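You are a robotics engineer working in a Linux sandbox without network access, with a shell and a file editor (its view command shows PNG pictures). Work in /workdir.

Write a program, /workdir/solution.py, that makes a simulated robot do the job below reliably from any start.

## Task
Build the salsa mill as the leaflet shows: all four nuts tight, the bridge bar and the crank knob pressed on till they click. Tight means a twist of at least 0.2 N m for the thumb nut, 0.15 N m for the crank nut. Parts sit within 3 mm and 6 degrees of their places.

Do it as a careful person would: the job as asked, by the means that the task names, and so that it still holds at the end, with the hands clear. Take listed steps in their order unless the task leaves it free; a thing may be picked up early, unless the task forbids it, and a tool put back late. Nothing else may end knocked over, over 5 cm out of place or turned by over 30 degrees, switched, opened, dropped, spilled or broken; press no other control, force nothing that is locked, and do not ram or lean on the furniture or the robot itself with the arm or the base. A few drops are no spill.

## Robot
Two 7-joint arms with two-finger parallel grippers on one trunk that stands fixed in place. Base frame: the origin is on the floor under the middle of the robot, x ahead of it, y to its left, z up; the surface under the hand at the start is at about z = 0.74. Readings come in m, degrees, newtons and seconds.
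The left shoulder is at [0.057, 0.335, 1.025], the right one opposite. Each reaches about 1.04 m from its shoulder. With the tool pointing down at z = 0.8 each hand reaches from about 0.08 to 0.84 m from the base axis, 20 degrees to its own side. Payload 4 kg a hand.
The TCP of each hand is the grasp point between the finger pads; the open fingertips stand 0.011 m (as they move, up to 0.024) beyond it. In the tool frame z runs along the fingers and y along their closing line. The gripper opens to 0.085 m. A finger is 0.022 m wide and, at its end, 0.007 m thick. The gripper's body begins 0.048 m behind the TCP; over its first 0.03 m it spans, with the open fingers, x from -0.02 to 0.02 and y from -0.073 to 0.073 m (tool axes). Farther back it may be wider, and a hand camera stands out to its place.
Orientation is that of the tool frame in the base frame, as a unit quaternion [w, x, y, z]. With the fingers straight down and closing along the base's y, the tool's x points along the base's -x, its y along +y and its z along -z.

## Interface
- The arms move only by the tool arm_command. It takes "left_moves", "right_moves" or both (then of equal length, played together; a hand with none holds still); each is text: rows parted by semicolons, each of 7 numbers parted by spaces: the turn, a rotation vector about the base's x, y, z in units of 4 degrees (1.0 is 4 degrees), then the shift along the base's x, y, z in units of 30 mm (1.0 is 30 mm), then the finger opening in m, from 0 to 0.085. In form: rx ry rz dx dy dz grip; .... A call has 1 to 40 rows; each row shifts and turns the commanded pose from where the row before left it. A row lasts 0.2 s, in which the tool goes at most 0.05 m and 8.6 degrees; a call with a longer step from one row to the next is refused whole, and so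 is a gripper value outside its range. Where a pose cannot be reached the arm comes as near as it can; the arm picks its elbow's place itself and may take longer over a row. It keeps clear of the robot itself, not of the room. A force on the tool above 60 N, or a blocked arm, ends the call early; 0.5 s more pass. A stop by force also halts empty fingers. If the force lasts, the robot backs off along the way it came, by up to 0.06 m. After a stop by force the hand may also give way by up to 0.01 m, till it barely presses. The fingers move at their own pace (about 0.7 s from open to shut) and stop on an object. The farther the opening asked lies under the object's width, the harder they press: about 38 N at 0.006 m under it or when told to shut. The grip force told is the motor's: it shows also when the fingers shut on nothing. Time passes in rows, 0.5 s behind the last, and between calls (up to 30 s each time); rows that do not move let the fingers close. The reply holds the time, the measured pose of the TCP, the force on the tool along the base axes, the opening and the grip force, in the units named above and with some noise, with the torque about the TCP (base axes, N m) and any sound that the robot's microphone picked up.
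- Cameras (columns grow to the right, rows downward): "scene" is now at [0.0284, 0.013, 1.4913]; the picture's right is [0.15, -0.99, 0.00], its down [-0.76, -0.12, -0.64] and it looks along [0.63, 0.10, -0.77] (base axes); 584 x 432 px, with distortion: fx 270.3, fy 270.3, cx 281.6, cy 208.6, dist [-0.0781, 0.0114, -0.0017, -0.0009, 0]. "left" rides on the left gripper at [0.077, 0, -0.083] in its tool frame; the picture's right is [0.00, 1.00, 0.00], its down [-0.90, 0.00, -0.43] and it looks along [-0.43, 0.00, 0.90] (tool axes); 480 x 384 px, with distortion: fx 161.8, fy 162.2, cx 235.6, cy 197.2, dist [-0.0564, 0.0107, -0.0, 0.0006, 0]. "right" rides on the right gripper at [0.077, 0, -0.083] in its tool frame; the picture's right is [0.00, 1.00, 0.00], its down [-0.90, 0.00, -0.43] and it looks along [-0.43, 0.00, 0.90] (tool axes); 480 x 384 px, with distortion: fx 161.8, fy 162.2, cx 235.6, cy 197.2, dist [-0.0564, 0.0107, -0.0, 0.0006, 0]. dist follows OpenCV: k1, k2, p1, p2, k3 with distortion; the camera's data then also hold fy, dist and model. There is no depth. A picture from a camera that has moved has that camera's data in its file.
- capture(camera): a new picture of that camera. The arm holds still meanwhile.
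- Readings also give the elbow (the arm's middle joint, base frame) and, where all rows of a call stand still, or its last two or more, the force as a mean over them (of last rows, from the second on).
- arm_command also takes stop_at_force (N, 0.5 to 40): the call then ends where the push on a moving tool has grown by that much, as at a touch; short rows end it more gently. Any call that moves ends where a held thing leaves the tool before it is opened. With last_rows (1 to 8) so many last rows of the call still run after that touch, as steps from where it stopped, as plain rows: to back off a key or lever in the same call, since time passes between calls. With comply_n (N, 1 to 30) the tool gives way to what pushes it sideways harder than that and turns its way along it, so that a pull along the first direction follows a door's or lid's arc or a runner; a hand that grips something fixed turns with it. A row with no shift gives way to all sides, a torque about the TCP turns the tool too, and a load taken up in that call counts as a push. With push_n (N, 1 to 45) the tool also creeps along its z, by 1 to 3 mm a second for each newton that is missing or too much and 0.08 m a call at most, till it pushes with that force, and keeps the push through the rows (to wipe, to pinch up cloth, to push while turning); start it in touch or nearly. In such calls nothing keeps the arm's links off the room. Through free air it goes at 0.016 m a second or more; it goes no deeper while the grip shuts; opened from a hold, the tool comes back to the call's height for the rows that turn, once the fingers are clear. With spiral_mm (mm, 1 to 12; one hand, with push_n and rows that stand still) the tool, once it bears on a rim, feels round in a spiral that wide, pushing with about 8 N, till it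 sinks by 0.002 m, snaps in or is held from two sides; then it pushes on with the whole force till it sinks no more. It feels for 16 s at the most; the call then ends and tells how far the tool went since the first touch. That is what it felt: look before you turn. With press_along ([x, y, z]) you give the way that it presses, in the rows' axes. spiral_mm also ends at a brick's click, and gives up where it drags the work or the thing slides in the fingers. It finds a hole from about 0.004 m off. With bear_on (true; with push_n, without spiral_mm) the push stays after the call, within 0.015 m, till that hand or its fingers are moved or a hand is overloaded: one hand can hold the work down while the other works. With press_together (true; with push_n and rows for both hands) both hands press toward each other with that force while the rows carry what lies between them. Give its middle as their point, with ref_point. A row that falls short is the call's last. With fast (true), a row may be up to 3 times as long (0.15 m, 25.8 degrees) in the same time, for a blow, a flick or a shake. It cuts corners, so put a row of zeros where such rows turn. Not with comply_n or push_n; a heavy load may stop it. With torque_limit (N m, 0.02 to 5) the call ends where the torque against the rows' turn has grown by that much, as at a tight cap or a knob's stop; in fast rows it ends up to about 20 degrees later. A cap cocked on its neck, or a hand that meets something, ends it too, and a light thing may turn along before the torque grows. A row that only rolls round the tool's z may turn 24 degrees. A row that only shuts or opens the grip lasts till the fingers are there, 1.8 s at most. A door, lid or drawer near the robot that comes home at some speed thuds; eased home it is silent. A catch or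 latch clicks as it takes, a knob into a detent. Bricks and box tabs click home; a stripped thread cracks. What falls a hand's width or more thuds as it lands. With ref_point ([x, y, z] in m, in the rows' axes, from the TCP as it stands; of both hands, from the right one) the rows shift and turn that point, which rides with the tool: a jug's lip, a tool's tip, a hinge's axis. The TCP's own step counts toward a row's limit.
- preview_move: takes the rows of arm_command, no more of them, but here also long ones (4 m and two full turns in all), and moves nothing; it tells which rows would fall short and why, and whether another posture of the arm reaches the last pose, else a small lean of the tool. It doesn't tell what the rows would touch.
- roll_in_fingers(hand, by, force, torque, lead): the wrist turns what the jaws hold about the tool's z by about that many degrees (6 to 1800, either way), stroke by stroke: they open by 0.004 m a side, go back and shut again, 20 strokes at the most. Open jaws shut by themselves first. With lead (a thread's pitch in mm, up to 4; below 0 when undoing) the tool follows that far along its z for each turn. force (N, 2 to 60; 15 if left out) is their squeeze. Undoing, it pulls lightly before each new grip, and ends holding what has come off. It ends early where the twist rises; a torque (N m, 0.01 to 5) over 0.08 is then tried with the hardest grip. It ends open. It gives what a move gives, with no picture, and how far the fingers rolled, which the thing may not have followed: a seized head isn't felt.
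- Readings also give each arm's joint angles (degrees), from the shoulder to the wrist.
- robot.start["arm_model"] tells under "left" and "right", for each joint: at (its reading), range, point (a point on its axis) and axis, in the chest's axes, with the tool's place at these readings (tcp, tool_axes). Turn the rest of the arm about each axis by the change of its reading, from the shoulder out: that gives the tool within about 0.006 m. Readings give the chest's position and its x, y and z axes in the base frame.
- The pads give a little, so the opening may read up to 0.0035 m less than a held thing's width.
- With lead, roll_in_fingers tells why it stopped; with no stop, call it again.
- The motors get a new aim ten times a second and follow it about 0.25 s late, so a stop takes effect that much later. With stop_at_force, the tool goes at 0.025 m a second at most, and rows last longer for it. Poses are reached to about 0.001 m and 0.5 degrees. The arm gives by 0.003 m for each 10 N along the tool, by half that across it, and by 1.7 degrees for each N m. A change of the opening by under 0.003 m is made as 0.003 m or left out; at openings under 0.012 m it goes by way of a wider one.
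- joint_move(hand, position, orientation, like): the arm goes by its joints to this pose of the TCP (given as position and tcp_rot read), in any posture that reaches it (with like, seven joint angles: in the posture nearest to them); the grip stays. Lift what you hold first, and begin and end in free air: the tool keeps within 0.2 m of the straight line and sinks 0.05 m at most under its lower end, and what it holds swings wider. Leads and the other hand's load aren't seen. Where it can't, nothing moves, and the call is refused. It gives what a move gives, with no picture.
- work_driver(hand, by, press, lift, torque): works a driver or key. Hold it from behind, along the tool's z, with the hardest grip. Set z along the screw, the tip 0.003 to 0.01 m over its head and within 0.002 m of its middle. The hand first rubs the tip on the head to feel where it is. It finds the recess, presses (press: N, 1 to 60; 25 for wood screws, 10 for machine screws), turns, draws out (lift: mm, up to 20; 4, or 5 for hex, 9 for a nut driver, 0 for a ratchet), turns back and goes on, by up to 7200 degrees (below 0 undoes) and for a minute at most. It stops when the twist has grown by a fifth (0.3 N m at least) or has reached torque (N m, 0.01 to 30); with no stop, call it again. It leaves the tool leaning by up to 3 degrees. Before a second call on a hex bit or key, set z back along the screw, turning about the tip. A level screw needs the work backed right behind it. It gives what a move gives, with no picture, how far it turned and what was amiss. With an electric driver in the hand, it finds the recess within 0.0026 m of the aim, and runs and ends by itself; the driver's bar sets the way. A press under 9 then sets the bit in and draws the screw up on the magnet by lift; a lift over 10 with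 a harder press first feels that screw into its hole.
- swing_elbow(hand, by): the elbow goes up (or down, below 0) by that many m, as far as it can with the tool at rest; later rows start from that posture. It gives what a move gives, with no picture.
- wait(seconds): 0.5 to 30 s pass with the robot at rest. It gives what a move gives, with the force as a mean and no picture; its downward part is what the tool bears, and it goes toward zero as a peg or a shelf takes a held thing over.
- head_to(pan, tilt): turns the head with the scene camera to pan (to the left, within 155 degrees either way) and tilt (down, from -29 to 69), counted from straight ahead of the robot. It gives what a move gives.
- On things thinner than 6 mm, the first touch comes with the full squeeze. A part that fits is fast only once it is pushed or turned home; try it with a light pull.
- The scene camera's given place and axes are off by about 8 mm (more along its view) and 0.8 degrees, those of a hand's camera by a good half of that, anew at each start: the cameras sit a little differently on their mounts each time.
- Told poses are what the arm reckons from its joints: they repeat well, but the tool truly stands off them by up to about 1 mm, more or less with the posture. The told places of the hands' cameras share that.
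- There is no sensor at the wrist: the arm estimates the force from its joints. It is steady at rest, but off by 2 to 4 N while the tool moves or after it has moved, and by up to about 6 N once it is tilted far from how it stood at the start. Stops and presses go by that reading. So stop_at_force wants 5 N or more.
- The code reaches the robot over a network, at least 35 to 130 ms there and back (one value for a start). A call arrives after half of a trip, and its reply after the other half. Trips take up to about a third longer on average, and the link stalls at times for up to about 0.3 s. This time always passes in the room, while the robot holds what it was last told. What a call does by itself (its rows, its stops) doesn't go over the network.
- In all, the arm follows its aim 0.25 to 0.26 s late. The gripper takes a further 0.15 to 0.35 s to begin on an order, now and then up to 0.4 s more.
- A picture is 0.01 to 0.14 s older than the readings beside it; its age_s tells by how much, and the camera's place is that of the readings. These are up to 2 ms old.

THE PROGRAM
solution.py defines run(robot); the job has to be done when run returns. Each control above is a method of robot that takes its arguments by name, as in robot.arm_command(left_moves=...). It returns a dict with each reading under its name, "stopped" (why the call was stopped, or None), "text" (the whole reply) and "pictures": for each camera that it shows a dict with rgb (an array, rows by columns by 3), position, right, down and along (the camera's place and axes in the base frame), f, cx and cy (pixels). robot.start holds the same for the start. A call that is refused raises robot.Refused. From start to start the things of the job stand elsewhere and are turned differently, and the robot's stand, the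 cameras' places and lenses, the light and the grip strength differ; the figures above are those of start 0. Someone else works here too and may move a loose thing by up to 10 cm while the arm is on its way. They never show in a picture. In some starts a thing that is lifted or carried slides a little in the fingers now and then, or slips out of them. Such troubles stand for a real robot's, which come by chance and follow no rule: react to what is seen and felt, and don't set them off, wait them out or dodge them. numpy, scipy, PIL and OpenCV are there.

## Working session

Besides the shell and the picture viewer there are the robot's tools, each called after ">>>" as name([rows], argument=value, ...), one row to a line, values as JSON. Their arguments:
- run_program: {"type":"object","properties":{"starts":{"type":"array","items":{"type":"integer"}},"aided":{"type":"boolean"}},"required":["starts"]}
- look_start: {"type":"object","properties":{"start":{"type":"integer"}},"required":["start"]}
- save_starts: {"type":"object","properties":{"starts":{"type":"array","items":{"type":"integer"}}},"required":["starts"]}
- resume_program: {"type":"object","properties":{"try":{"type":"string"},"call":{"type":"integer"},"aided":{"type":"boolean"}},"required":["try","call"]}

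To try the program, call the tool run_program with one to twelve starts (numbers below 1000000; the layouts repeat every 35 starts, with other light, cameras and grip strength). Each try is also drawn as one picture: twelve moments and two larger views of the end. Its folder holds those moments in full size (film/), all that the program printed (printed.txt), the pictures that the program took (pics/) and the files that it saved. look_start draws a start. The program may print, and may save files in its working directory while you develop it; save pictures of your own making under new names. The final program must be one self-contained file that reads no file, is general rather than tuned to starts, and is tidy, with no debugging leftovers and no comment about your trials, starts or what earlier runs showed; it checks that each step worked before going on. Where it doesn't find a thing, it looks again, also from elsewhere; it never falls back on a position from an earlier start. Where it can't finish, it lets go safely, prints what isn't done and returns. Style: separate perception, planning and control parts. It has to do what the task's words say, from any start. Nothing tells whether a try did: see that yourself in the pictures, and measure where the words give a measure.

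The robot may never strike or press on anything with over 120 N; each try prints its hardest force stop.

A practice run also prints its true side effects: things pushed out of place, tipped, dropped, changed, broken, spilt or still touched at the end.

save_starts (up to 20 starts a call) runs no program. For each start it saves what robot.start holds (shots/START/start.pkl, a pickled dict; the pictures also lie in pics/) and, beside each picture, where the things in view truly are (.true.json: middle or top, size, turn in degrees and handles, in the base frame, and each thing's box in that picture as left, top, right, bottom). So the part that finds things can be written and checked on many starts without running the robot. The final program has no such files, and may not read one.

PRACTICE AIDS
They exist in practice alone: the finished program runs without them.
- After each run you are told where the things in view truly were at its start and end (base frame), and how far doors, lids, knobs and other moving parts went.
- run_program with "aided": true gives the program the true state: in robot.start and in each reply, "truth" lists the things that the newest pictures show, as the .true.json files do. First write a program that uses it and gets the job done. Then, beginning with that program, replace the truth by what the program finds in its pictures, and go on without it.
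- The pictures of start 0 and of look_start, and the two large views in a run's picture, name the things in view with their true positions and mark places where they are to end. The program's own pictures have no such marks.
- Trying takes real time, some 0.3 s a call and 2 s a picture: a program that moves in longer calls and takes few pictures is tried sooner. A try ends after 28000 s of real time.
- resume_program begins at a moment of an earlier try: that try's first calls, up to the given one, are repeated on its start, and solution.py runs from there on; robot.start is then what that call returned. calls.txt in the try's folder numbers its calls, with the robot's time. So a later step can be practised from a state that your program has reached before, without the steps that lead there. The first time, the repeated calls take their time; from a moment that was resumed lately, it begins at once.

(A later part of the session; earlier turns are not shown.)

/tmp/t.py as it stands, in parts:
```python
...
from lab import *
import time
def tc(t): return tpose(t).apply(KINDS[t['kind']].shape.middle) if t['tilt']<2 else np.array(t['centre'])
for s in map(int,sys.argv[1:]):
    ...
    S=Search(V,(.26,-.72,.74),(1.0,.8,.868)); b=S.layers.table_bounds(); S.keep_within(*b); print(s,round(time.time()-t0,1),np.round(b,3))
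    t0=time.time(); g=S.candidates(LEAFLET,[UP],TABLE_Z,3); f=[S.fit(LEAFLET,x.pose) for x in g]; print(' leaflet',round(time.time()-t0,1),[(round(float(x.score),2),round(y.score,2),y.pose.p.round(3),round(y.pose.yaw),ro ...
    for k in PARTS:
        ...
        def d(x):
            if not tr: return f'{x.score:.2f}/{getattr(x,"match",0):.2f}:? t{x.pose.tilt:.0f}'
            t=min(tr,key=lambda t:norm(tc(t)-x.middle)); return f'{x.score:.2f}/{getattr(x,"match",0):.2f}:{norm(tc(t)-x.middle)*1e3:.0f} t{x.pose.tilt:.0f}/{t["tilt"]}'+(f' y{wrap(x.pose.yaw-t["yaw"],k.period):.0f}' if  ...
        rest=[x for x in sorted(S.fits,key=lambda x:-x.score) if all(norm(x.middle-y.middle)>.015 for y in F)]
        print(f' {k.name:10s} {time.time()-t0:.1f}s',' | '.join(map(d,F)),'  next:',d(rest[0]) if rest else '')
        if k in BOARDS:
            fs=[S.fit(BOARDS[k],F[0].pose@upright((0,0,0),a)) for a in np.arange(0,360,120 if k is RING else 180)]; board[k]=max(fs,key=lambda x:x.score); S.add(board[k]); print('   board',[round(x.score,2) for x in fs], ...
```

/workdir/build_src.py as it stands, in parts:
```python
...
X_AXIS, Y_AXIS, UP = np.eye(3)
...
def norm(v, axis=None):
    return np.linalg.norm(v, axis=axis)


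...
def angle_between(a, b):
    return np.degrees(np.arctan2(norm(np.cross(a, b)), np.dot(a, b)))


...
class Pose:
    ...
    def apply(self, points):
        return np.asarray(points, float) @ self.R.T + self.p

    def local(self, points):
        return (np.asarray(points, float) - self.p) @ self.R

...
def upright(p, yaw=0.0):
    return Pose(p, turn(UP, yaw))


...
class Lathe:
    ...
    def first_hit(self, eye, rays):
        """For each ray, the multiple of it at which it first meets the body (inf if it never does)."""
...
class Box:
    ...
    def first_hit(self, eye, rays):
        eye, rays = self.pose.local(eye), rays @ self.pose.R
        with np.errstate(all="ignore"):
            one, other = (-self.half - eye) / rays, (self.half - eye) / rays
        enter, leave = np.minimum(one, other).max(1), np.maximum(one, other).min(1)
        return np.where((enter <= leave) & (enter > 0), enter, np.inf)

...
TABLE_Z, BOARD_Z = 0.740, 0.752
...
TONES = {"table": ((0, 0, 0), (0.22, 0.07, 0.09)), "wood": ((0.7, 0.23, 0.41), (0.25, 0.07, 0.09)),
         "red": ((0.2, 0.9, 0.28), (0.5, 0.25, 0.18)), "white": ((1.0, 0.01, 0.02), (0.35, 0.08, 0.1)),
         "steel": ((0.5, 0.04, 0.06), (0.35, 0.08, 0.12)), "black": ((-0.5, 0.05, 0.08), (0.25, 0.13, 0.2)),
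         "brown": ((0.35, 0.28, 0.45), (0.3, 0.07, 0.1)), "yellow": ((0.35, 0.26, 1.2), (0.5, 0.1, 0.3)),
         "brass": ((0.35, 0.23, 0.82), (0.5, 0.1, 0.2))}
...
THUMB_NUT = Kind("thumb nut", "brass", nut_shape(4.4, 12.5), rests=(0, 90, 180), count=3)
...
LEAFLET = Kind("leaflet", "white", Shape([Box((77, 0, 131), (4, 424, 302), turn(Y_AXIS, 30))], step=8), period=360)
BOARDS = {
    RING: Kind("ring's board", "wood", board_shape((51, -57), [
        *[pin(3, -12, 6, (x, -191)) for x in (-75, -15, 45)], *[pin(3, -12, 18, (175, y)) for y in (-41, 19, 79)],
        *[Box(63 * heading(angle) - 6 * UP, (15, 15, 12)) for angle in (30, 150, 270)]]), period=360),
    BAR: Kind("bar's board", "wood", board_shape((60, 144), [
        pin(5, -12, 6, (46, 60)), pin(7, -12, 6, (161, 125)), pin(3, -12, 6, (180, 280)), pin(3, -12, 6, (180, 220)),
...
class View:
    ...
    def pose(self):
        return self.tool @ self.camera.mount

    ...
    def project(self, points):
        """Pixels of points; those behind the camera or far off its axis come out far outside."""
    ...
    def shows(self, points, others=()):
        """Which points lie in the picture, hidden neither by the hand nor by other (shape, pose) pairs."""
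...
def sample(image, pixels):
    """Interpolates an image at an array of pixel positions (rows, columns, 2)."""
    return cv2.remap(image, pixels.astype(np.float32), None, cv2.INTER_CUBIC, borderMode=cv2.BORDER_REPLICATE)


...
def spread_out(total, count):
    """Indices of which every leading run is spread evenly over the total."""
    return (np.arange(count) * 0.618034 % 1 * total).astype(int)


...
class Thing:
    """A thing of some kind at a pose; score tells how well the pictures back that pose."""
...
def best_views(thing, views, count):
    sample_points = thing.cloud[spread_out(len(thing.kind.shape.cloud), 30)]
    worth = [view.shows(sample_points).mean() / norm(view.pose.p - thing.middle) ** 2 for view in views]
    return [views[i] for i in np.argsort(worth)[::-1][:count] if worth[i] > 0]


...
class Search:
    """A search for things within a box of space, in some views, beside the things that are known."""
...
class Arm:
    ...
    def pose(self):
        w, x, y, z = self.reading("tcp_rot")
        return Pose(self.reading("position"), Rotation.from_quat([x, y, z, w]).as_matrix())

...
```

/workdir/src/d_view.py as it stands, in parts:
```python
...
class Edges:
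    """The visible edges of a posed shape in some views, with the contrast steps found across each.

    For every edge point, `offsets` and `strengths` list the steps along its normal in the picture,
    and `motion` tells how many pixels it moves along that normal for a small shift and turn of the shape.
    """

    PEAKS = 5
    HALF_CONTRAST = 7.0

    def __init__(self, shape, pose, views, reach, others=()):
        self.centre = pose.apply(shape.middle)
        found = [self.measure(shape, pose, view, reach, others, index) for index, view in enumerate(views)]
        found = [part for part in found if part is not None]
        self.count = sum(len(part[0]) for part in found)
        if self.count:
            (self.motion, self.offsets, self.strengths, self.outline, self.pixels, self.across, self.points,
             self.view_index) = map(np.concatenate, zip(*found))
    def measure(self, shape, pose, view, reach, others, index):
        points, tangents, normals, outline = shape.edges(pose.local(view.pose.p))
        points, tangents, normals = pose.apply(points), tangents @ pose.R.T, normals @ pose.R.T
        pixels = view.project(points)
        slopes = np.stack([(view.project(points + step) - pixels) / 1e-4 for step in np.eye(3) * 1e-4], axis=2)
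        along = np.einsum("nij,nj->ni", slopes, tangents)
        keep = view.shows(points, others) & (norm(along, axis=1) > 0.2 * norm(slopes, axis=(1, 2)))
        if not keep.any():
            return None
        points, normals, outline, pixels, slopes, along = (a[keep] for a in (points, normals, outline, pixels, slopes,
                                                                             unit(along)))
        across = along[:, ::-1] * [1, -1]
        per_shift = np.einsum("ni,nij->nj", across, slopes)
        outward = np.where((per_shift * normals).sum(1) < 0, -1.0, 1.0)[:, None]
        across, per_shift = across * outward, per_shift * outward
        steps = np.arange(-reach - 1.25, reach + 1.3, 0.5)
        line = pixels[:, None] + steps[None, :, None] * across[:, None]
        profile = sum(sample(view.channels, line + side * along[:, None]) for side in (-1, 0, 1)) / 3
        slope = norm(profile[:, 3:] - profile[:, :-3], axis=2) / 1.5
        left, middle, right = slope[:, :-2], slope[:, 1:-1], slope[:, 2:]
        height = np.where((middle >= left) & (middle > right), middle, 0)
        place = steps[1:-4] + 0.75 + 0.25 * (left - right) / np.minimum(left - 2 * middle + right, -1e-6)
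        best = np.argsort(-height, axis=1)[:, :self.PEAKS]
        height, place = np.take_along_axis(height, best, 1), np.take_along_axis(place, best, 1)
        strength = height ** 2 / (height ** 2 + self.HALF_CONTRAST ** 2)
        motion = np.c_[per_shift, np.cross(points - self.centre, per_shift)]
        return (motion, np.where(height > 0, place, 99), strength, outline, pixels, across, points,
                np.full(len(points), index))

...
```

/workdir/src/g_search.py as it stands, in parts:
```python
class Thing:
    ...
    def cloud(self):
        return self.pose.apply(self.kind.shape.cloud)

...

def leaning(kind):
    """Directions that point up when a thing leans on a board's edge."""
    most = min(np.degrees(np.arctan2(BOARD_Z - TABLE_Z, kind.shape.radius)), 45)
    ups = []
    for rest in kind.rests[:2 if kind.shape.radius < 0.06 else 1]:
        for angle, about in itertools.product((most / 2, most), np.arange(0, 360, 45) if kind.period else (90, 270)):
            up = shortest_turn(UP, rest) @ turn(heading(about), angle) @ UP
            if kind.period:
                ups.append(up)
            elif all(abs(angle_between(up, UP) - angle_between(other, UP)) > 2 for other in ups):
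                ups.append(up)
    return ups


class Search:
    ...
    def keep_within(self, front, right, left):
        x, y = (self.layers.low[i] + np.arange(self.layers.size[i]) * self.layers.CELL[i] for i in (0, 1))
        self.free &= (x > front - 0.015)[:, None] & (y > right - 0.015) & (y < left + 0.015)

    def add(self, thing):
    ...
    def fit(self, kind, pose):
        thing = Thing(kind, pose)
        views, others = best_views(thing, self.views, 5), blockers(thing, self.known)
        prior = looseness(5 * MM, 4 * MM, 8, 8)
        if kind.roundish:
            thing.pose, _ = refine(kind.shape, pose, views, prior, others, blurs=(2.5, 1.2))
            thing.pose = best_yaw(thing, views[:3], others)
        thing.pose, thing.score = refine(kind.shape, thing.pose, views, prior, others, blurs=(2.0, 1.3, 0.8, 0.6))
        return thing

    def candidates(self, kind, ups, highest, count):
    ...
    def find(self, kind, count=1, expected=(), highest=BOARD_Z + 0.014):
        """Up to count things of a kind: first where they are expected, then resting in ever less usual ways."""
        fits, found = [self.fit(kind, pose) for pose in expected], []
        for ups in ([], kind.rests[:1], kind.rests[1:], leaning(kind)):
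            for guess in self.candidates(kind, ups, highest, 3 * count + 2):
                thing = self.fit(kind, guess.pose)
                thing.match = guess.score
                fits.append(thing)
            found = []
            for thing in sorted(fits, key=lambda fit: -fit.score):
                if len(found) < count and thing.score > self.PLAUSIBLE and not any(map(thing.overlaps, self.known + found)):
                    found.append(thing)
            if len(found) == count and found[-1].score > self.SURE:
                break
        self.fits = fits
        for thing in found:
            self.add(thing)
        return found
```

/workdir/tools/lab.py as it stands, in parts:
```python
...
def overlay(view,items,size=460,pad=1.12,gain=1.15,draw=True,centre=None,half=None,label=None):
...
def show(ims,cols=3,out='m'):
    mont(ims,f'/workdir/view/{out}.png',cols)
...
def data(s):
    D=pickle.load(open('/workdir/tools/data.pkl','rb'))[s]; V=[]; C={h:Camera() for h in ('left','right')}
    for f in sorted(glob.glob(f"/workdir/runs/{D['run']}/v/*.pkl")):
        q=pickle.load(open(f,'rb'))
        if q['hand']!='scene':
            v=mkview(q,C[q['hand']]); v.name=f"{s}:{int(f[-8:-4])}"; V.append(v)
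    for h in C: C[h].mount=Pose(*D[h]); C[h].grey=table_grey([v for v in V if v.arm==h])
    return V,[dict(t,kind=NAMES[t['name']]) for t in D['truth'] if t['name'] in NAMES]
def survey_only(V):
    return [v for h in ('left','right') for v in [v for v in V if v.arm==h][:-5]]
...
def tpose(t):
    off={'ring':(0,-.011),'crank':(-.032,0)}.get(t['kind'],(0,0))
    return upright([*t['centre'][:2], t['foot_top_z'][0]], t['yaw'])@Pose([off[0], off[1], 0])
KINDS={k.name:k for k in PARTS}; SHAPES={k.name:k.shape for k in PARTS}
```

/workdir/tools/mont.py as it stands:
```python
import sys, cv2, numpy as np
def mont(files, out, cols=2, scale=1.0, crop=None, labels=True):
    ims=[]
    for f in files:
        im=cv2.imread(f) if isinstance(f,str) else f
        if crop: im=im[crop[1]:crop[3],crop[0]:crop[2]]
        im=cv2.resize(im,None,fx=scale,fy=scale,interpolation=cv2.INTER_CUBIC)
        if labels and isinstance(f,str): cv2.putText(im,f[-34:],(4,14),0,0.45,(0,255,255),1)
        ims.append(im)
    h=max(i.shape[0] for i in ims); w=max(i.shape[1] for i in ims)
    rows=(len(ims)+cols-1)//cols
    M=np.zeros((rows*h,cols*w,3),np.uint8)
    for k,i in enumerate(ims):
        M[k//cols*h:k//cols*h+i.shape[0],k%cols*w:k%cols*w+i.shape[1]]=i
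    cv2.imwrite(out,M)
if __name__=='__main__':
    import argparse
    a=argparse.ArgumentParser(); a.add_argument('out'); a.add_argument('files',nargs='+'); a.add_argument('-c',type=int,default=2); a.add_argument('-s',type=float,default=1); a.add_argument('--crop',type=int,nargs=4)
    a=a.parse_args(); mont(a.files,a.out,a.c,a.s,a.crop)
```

```bash
cd /workdir && python3 - <<'E'
s=open('src/g_search.py').read()
s=s.replace('''def leaning(kind):''','''def tone_share(thing, views, others):
    """The share of a thing's visible surface that has its kind's tone."""
    shape, (middle, spread) = thing.kind.shape, TONES[thing.kind.tone]
    points = shape.cloud[spread_out(len(shape.cloud), 300)]
    alike = [np.zeros(1)]
    for view in views:
        eye = thing.pose.local(view.pose.p)
        facing = thing.pose.apply(points[shape.first_hit(eye, points - eye) > 0.998])
        pixels = view.project(facing[view.shows(facing, others)])
        if len(pixels):
            tones = view.tones(sample(view.rgb, pixels[None]))[0]
            alike.append(norm((tones - middle) / spread, axis=1) < 2.5)
    return np.concatenate(alike).mean()


def leaning(kind):''')
s=s.replace('''blurs=(2.0, 1.3, 0.8, 0.6))
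''','''blurs=(2.0, 1.3, 0.8, 0.6))
        thing.tone = tone_share(thing, views[:3], others)
''')
s=s.replace("if len(found) == count and found[-1].score > self.SURE:","if len(found) == count and found[-1].score > (0.5 if kind.shape.radius > 0.04 else 0.62):")
open('src/g_search.py','w').write(s)
s=open('/tmp/t.py').read()
s=s.replace('''/{getattr(x,"match",0):.2f}''','''/{getattr(x,"match",0):.2f}/{x.tone:.2f}''').replace("[round(x.score,2) for x in fs]","[round(float(x.score),2) for x in fs]")
s=s.replace("print(' leaflet',round(time.time()-t0,1),[(round(float(x.score),2),round(y.score,2),y.pose.p.round(3),round(y.pose.yaw),round(y.pose.tilt)) for x,y in zip(g,f)][:2]);","print(' leaflet',*[f'{x.score:.2f}/{y.score:.2f} {y.pose.p.round(3)} {y.pose.yaw:.0f} {y.pose.tilt:.0f}' for x,y in zip(g[:2],f)]);")
s=s.replace("print(f' {k.name:10s}","bad=len(F)<k.count or time.time()-t0>6 or any(x.score<.5 or (tr and (min(norm(tc(t)-x.middle) for t in tr)>.005 or abs(x.pose.tilt-min(tr,key=lambda t:norm(tc(t)-x.middle))['tilt'])>12)) for x in F); ST[k.name]+=[(x.score,x.tone) for x in F]\n        if bad: print(f' {k.name:10s}")
s=s.replace("; print('   board'","\n        if k in BOARDS and board[k].score<.4: print('   board'")
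s=s.replace("import time\n","import time,collections\nST=collections.defaultdict(list)\n")
s+="for k,v in ST.items(): print(k,np.percentile(v,[0,15,50],axis=0).T.round(2).tolist())\n"
open('tools/det.py','w').write(s)
E
(python3 tools/det.py 0 1 2 3 4 5 6 7 > /tmp/o1 2>&1 &) ; OMP_NUM_THREADS=1 python3 tools/det.py 11 13 14 15 16 17 18 19 > /tmp/o2 2>&1; sleep 20; cat /tmp/o1 /tmp/o2
```

```text
0 7.8 [ 0.388 -0.482  0.78 ]
 leaflet 0.85/0.66 [ 0.894 -0.063  0.742] -5 3 0.65/0.57 [0.393 0.578 0.744] -0 1
 crank      4.8s 0.70/0.32/0.99:413 t37/0 y2   next: 0.68/0.68/0.80:1 t1/0 y-0
1 4.2 [ 0.338 -0.532  0.734]
 leaflet 0.86/0.63 [ 0.837 -0.123  0.741] -4 2 0.65/0.51 [0.343 0.589 0.743] 0 0
 crank      6.2s 0.77/0.61/0.87:1 t1/0 y0   next: 
 thumb nut  2.5s 0.69/0.60/0.74:1 t9/0 | 0.69/0.50/0.67:2 t41/43 | 0.56/0.49/0.36:4 t176/0   next: 0.49/0.45/0.93:753 t49/0
 crank nut  4.6s 0.43/0.31/0.92:2 t3/0   next: 0.32/0.29/0.45:409 t71/0
2 3.4 [ 0.338 -0.532  0.732]
 leaflet 0.86/0.58 [ 0.839 -0.164  0.746] -16 3 0.66/0.44 [0.345 0.504 0.745] 0 2
 leg        21.2s 0.57/0.29/0.39:633 t76/0 | 0.56/0.45/0.88:1 t0/0 | 0.56/0.39/0.81:1 t0/0   next: 0.62/0.30/0.14:608 t81/0
 thumb nut  2.6s 0.75/0.75/0.64:1 t2/0 | 0.68/0.54/0.60:3 t19/0 | 0.58/0.59/0.85:2 t3/0   next: 0.38/0.30/0.67:698 t75/0
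3 2.9 [ 0.338 -0.632  0.632]
 leaflet 0.71/0.49 [0.345 0.458 0.747] -0 1 0.67/0.60 [ 0.836 -0.178  0.741] -7 1
 crank      6.8s 0.82/0.66/0.80:1 t3/0 y-0   next: 
 crank nut  6.1s    next: 0.40/0.28/0.37:218 t93/0
4 3.9 [ 0.294 -0.482  0.782]
 leaflet 0.76/0.54 [ 0.759 -0.032  0.743] 9 0 0.74/0.43 [0.294 0.614 0.743] -0 1
 crank      6.4s 0.68/0.66/0.87:1 t5/0 y-0   next: 0.43/0.36/0.39:1089 t11/0 y-84
5 3.8 [ 0.336 -0.482  0.782]
 leaflet 0.78/0.65 [ 0.841 -0.125  0.743] 15 1 0.70/0.42 [0.344 0.52  0.744] -0 1
 crank      6.7s 0.81/0.67/0.83:2 t3/0 y0   next: 
6 4.8 [ 0.338 -0.482  0.784]
 leaflet 0.85/0.66 [ 0.836 -0.077  0.743] -16 1 0.76/0.41 [0.343 0.444 0.743] -0 0
 crank      7.2s 0.78/0.66/0.89:2 t3/0 y-0   next: 
7 4.8 [ 0.386 -0.532  0.732]
 leaflet 0.78/0.57 [ 0.861 -0.069  0.744] -2 2 0.74/0.53 [0.394 0.507 0.747] -0 1
 crank      7.7s 0.67/0.63/0.82:4 t1/0 y-0   next: 0.40/0.31/0.85:532 t7/0 y177
 spring     19.6s 0.61/0.48/0.85:1 t5/0   next: 0.55/0.53/0.61:93 t92/0
base [[0.61, 0.66, 0.7], [0.94, 0.95, 0.96]]
ring [[0.56, 0.59, 0.63], [0.88, 0.9, 0.92]]
bar [[0.68, 0.69, 0.72], [0.68, 0.78, 0.82]]
hopper [[0.54, 0.57, 0.63], [0.78, 0.81, 0.85]]
bowl [[0.6, 0.64, 0.7], [0.9, 0.9, 0.93]]
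sieve [[0.69, 0.76, 0.79], [0.97, 0.97, 0.98]]
crank [[0.67, 0.68, 0.76], [0.8, 0.82, 0.85]]
leg [[0.53, 0.57, 0.63], [0.39, 0.78, 0.85]]
rotor [[0.58, 0.63, 0.71], [0.62, 0.65, 0.71]]
knob [[0.63, 0.68, 0.7], [0.86, 0.88, 0.98]]
thumb nut [[0.56, 0.64, 0.7], [0.36, 0.57, 0.73]]
crank nut [[0.43, 0.67, 0.73], [0.41, 0.5, 0.59]]
spring [[0.61, 0.64, 0.67], [0.83, 0.86, 0.98]]
11 8.0 [ 0.288 -0.534  0.732]
 leaflet 0.79/0.59 [ 0.801 -0.082  0.742] -7 2 0.72/0.44 [0.295 0.525 0.745] -1 2
 thumb nut  3.1s 0.70/0.67/0.71:4 t8/0 | 0.67/0.58/0.71:2 t22/24 | 0.58/0.57/0.76:11 t17/0   next: 
 crank nut  4.3s 0.41/0.39/0.80:1 t40/42   next: 0.38/0.30/0.12:162 t75/42
13 2.8 [ 0.438 -0.582  0.682]
 leaflet 0.86/0.65 [ 0.91  -0.205  0.743] 1 3 0.31/0.20 [ 0.182 -0.179  0.747] -5 2
 thumb nut  2.9s 0.76/0.60/0.76:2 t5/0 | 0.70/0.55/0.79:3 t2/0 | 0.60/0.45/0.63:4 t66/90   next: 0.45/0.47/0.46:23 t85/90
14 4.7 [ 0.388 -0.63   0.634]
 leaflet 0.80/0.62 [0.394 0.284 0.745] 0 1 0.75/0.80 [ 0.895 -0.256  0.742] 20 1
 crank nut  2.4s    next: 0.37/0.14/0.11:384 t8/0
15 2.8 [ 0.338 -0.68   0.584]
 leaflet 0.78/0.66 [ 0.813 -0.292  0.742] 11 2 0.76/0.42 [0.343 0.348 0.743] -0 1
16 4.7 [ 0.388 -0.58   0.682]
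 leaflet 0.70/0.47 [0.393 0.45  0.744] -0 1 0.70/0.74 [ 0.919 -0.231  0.742] 8 3
 thumb nut  0.6s 0.90/0.86/0.89:6 t13/0 | 0.71/0.62/0.85:2 t6/0 | 0.66/0.64/0.76:2 t3/0   next: 
 crank nut  2.6s 0.52/0.19/0.40:137 t7/47   next: 0.35/0.38/0.87:2 t46/47
 spring     19.7s 0.47/0.50/0.73:242 t86/0   next: 0.63/0.49/0.87:1 t11/0
17 5.7 [ 0.388 -0.532  0.734]
 leaflet 0.84/0.72 [ 0.851 -0.098  0.742] 4 1 0.79/0.50 [0.394 0.52  0.746] 0 1
18 3.2 [ 0.388 -0.632  0.632]
 leaflet 0.82/0.62 [ 0.875 -0.235  0.742] 4 1 0.74/0.54 [0.393 0.278 0.745] -0 1
 crank nut  7.3s 0.46/0.37/0.87:18 t32/0   next: 0.44/0.38/0.79:2 t4/0
 spring     16.1s 0.60/0.41/1.00:1 t6/0   next: 0.53/0.54/0.77:190 t91/0
19 4.7 [ 0.338 -0.532  0.732]
 leaflet 0.75/0.41 [0.344 0.526 0.744] -0 1 0.58/0.60 [ 0.765 -0.161  0.742] 2 1
 crank nut  2.4s 0.49/0.33/0.87:2 t1/0   next: 0.33/0.29/0.09:277 t74/0
base [[0.55, 0.64, 0.68], [0.93, 0.95, 0.97]]
ring [[0.62, 0.64, 0.66], [0.88, 0.89, 0.92]]
bar [[0.65, 0.67, 0.71], [0.79, 0.86, 0.96]]
hopper [[0.56, 0.59, 0.61], [0.78, 0.79, 0.83]]
bowl [[0.63, 0.7, 0.71], [0.84, 0.86, 0.91]]
sieve [[0.66, 0.78, 0.8], [0.96, 0.97, 0.98]]
crank [[0.64, 0.68, 0.7], [0.72, 0.78, 0.81]]
leg [[0.55, 0.61, 0.64], [0.73, 0.83, 0.86]]
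rotor [[0.58, 0.65, 0.69], [0.66, 0.69, 0.71]]
knob [[0.6, 0.64, 0.7], [0.89, 0.9, 0.93]]
thumb nut [[0.58, 0.65, 0.71], [0.61, 0.64, 0.73]]
crank nut [[0.41, 0.45, 0.52], [0.4, 0.51, 0.75]]
spring [[0.47, 0.6, 0.64], [0.73, 0.89, 0.94]]
```

```bash
cd /workdir && cat > /tmp/t.py <<'E'
import sys; sys.path.insert(0,'/workdir/tools')
from lab import *
ims=[]
for s,k,sel in ((3,'crank nut',0),(14,'crank nut',0),(16,'crank nut',0),(18,'crank nut',0),(11,'thumb nut',56),(1,'thumb nut',0)):
    V,T=data(s); V=survey_only(V); ts=[t for t in T if t['kind']==k]; t=min(ts,key=lambda t:abs(t['tilt']-sel)+(t['foot_top_z'][0]<.745)*.1); th=Thing(KINDS[k],tpose(t)); print(s,t['centre'],t['tilt'])
    for v in best_views(th,V,4):
        ims.append(overlay(v,[],size=230,gain=1.8,centre=v.project(th.middle)[0],half=26,label=f'{v.name} {norm(v.pose.p-th.middle):.2f}'))
show(ims,8)
E
rm -f view/m.png; python3 /tmp/t.py
```

```text
3 [0.714, -0.472, 0.748] 0
14 [0.631, -0.493, 0.748] 0
16 [0.77, -0.395, 0.752] 47
18 [0.403, -0.405, 0.748] 0
11 [0.306, 0.45, 0.753] 56
1 [0.467, 0.406, 0.76] 0
```

View /workdir/view/m.png

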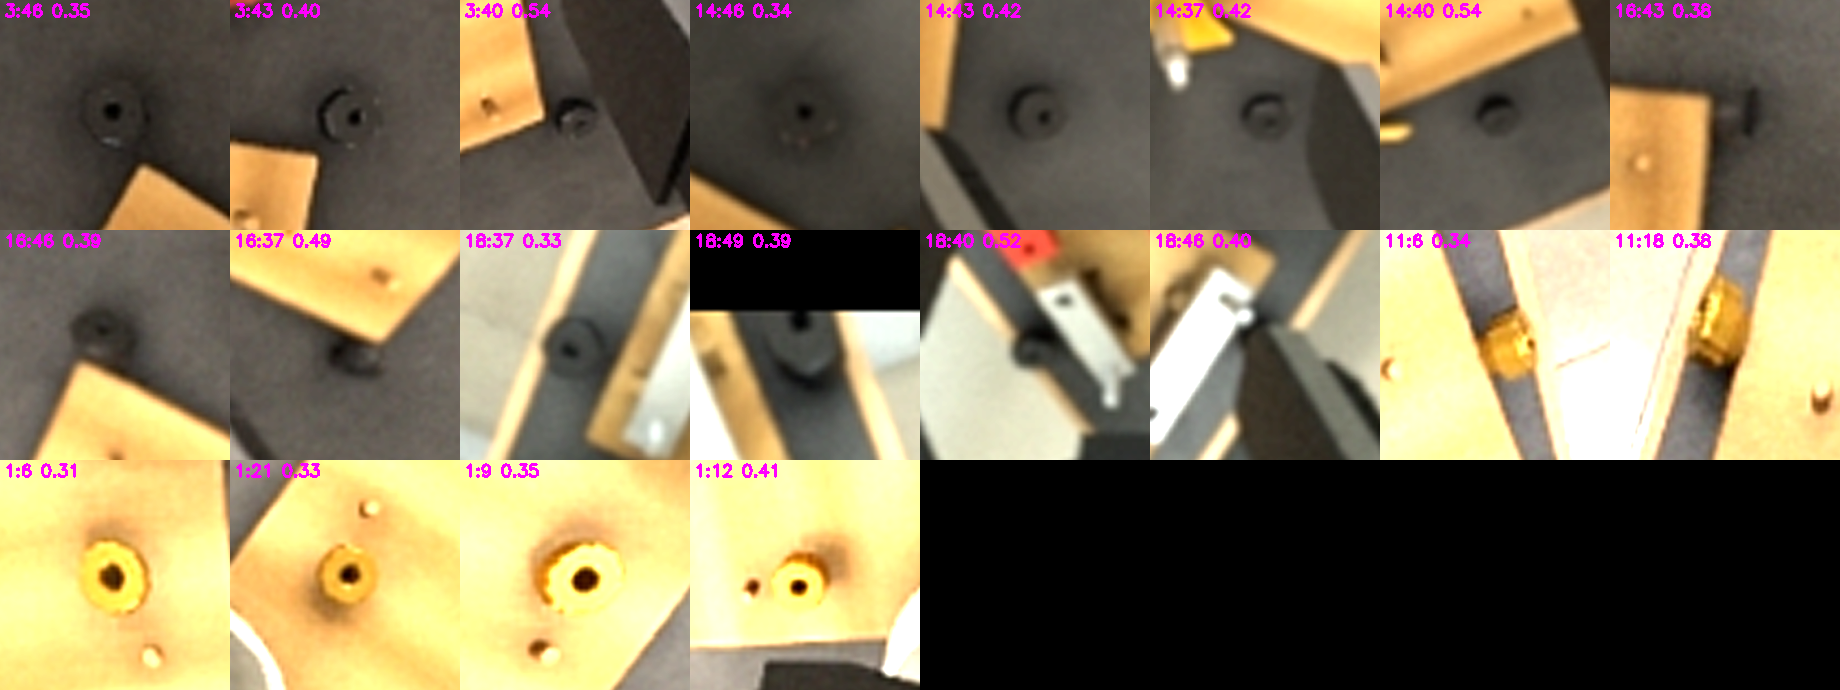

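```bash
cd /workdir && python3 - <<'E'
s=open('src/d_view.py').read()
s=s.replace("    PEAKS = 5\n    HALF_CONTRAST = 7.0\n","    PEAKS = 5\n")
s=s.replace("        strength = height ** 2 / (height ** 2 + self.HALF_CONTRAST ** 2)\n","        faint = 1.5 + 0.04 * np.median(profile[..., 0], axis=1, keepdims=True)\n        strength = height ** 2 / (height ** 2 + faint ** 2)\n")
open('src/d_view.py','w').write(s)
s=open('src/g_search.py').read()
s=s.replace('''        thing.tone = tone_share(thing, views[:3], others)
''','''        thing.tone = tone_share(thing, views[:3], others)
        thing.score *= min(1, 0.4 + thing.tone)
''')
s=s.replace('''            for guess in self.candidates(kind, ups, highest, 3 * count + 2):
                thing = self.fit(kind, guess.pose)
                thing.match = guess.score
''','''            for guess in self.candidates(kind, ups, highest, 3 * count + 2):
                thing = self.fit(kind, guess.pose)
                thing.match = guess.score
                thing.score *= 1 if angle_between(thing.pose.R[2], kind.rests[0]) < 15 or not kind.period and abs(thing.pose.tilt - angle_between(kind.rests[0], UP)) < 15 else 0.88
''')
s=s.replace("(0.5 if kind.shape.radius > 0.04 else 0.62)","(0.5 if kind.shape.radius > 0.04 else 0.6)")
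s=s.replace('''        x, y = (self.layers.low[i] + np.arange(self.layers.size[i]) * self.layers.CELL[i] for i in (0, 1))
        self.free &= (x > front - 0.015)[:, None] & (y > right - 0.015) & (y < left + 0.015)
''','''        x, y = (self.layers.low[i] + np.arange(self.layers.size[i]) * self.layers.CELL[i] for i in (0, 1))
        self.free &= (x > front)[:, None] & (y > right) & (y < left)
''')
open('src/g_search.py','w').write(s)
s=open('tools/det.py').read()
s=s.replace("g=S.candidates(LEAFLET,[UP],TABLE_Z,3);","fr=S.free.copy(); S.keep_within(b[0]+.2,-1,1); g=S.candidates(LEAFLET,[UP],TABLE_Z,3); S.free=fr;")
s=s.replace("print(s,round(time.time()-t0,1),np.round(b,3))","print(s,end='')").replace("zip(g[:2],f)","zip(g[:1],f)").replace("time.time()-t0>6","time.time()-t0>10")
open('tools/det.py','w').write(s)
E
export OMP_NUM_THREADS=1; (python3 tools/det.py 0 1 2 3 4 5 6 7 > /tmp/o1 2>&1 &) ; python3 tools/det.py 11 13 14 15 16 17 18 19 > /tmp/o2 2>&1; sleep 15; cat /tmp/o1 /tmp/o2 | grep -v '^[a-z]'
```

```text
0 leaflet 0.85/0.65 [ 0.896 -0.062  0.741] -5 3
1 leaflet 0.86/0.63 [ 0.837 -0.123  0.741] -4 2
 thumb nut  1.5s 0.71/0.60/0.74:1 t9/0 | 0.63/0.50/0.67:2 t41/43   next: 0.44/0.45/0.93:753 t49/0
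2 leaflet 0.86/0.58 [ 0.839 -0.164  0.746] -16 3
 thumb nut  0.3s 0.76/0.75/0.64:1 t2/0 | 0.69/0.62/0.63:3 t15/0 | 0.62/0.67/0.84:2 t4/0   next: 
3 leaflet 0.67/0.61 [ 0.836 -0.178  0.741] -7 1
 crank nut  1.6s 0.61/0.37/0.81:2 t14/0   next: 0.46/0.31/0.48:266 t84/0
4 leaflet 0.76/0.55 [ 0.759 -0.031  0.743] 9 0
5 leaflet 0.78/0.66 [ 0.841 -0.124  0.743] 15 1
6 leaflet 0.85/0.67 [ 0.836 -0.077  0.743] -16 1
7 leaflet 0.78/0.59 [ 0.861 -0.07   0.744] -2 3
11 leaflet 0.79/0.59 [ 0.801 -0.082  0.742] -7 2
 thumb nut  1.6s 0.71/0.67/0.72:4 t8/0 | 0.62/0.58/0.71:2 t22/24 | 0.50/0.57/0.75:11 t17/0   next: 
 crank nut  2.4s 0.50/0.34/0.76:2 t8/42   next: 0.32/0.28/0.50:580 t89/42
13 leaflet 0.86/0.67 [ 0.909 -0.207  0.744] 1 3
 thumb nut  1.7s 0.78/0.60/0.76:2 t5/0 | 0.72/0.55/0.79:3 t2/0 | 0.56/0.45/0.64:4 t66/90   next: 0.42/0.45/0.57:17 t57/90
14 leaflet 0.75/0.81 [ 0.895 -0.257  0.742] 20 0
15 leaflet 0.78/0.69 [ 0.813 -0.295  0.742] 10 0
16 leaflet 0.70/0.75 [ 0.919 -0.231  0.742] 8 3
 crank nut  1.8s 0.52/0.27/0.86:6 t15/47   next: 0.46/0.19/0.48:135 t4/47
17 leaflet 0.84/0.66 [ 0.851 -0.101  0.742] 5 2
18 leaflet 0.82/0.64 [ 0.875 -0.235  0.742] 4 1
19 leaflet 0.63/0.68 [ 0.766 -0.204  0.742] 2 1
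```

```bash
cd /workdir && cat > /tmp/t.py <<'E'
import sys; sys.path.insert(0,'/workdir/tools')
from lab import *
V,T=data(1); V=survey_only(V)
S=Search(V,(.40,.3,.74),(.55,.5,.8))
for ups in (THUMB_NUT.rests[:1],THUMB_NUT.rests[1:]):
  for g in S.candidates(THUMB_NUT,ups,.766,4):
    f=S.fit(THUMB_NUT,g.pose); print(round(g.score,2),g.pose.p,round(g.pose.tilt),'->',round(f.score,2),round(f.tone,2),f.pose.p,round(f.pose.tilt))
th=Thing(THUMB_NUT,upright((.467,.406,.752)))
for v in best_views(th,V,3): print(v.tones(sample(v.rgb,v.project(th.pose.apply([[.009,0,.016],[0,.009,.016],[-.009,0,.016]]))[None]))[0].round(2).tolist(), v.camera.grey)
E
python3 /tmp/t.py
```

```text
0.7 [0.4661 0.408  0.752 ] 0 -> 0.66 0.73 [0.4678 0.4077 0.7514] 5
0.57 [0.4681 0.408  0.74  ] 0 -> 0.56 0.74 [0.4724 0.4075 0.7431] 12
0.49 [0.4641 0.408  0.764 ] 0 -> 0.52 0.83 [0.4676 0.407  0.7602] 12
0.58 [0.4679 0.408  0.768 ] 180 -> 0.51 0.85 [0.4691 0.4098 0.7704] 162
0.47 [0.4659 0.408  0.78  ] 180 -> 0.5 0.86 [0.4669 0.4057 0.774 ] 173
0.35 [0.4659 0.396  0.7645] 90 -> 0.49 0.91 [0.4674 0.3958 0.7646] 97
0.32 [0.4626 0.4172 0.7605] 90 -> 0.49 0.9 [0.4626 0.4172 0.7639] 96
[[0.47999998927116394, 0.20999999344348907, 0.9200000166893005], [0.5299999713897705, 0.20999999344348907, 0.8999999761581421], [0.550000011920929, 0.1899999976158142, 0.9200000166893005]] [4.1825 0.069  0.1035]
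[[0.33000001311302185, 0.25, 0.8899999856948853], [0.28999999165534973, 0.25, 1.0], [0.30000001192092896, 0.25, 0.9599999785423279]] [4.1825 0.069  0.1035]
[[0.9300000071525574, 0.10000000149011612, 0.6600000262260437], [0.8799999952316284, 0.11999999731779099, 0.7200000286102295], [0.9599999785423279, 0.10000000149011612, 0.6100000143051147]] [4.1825 0.069  0.1035]
```

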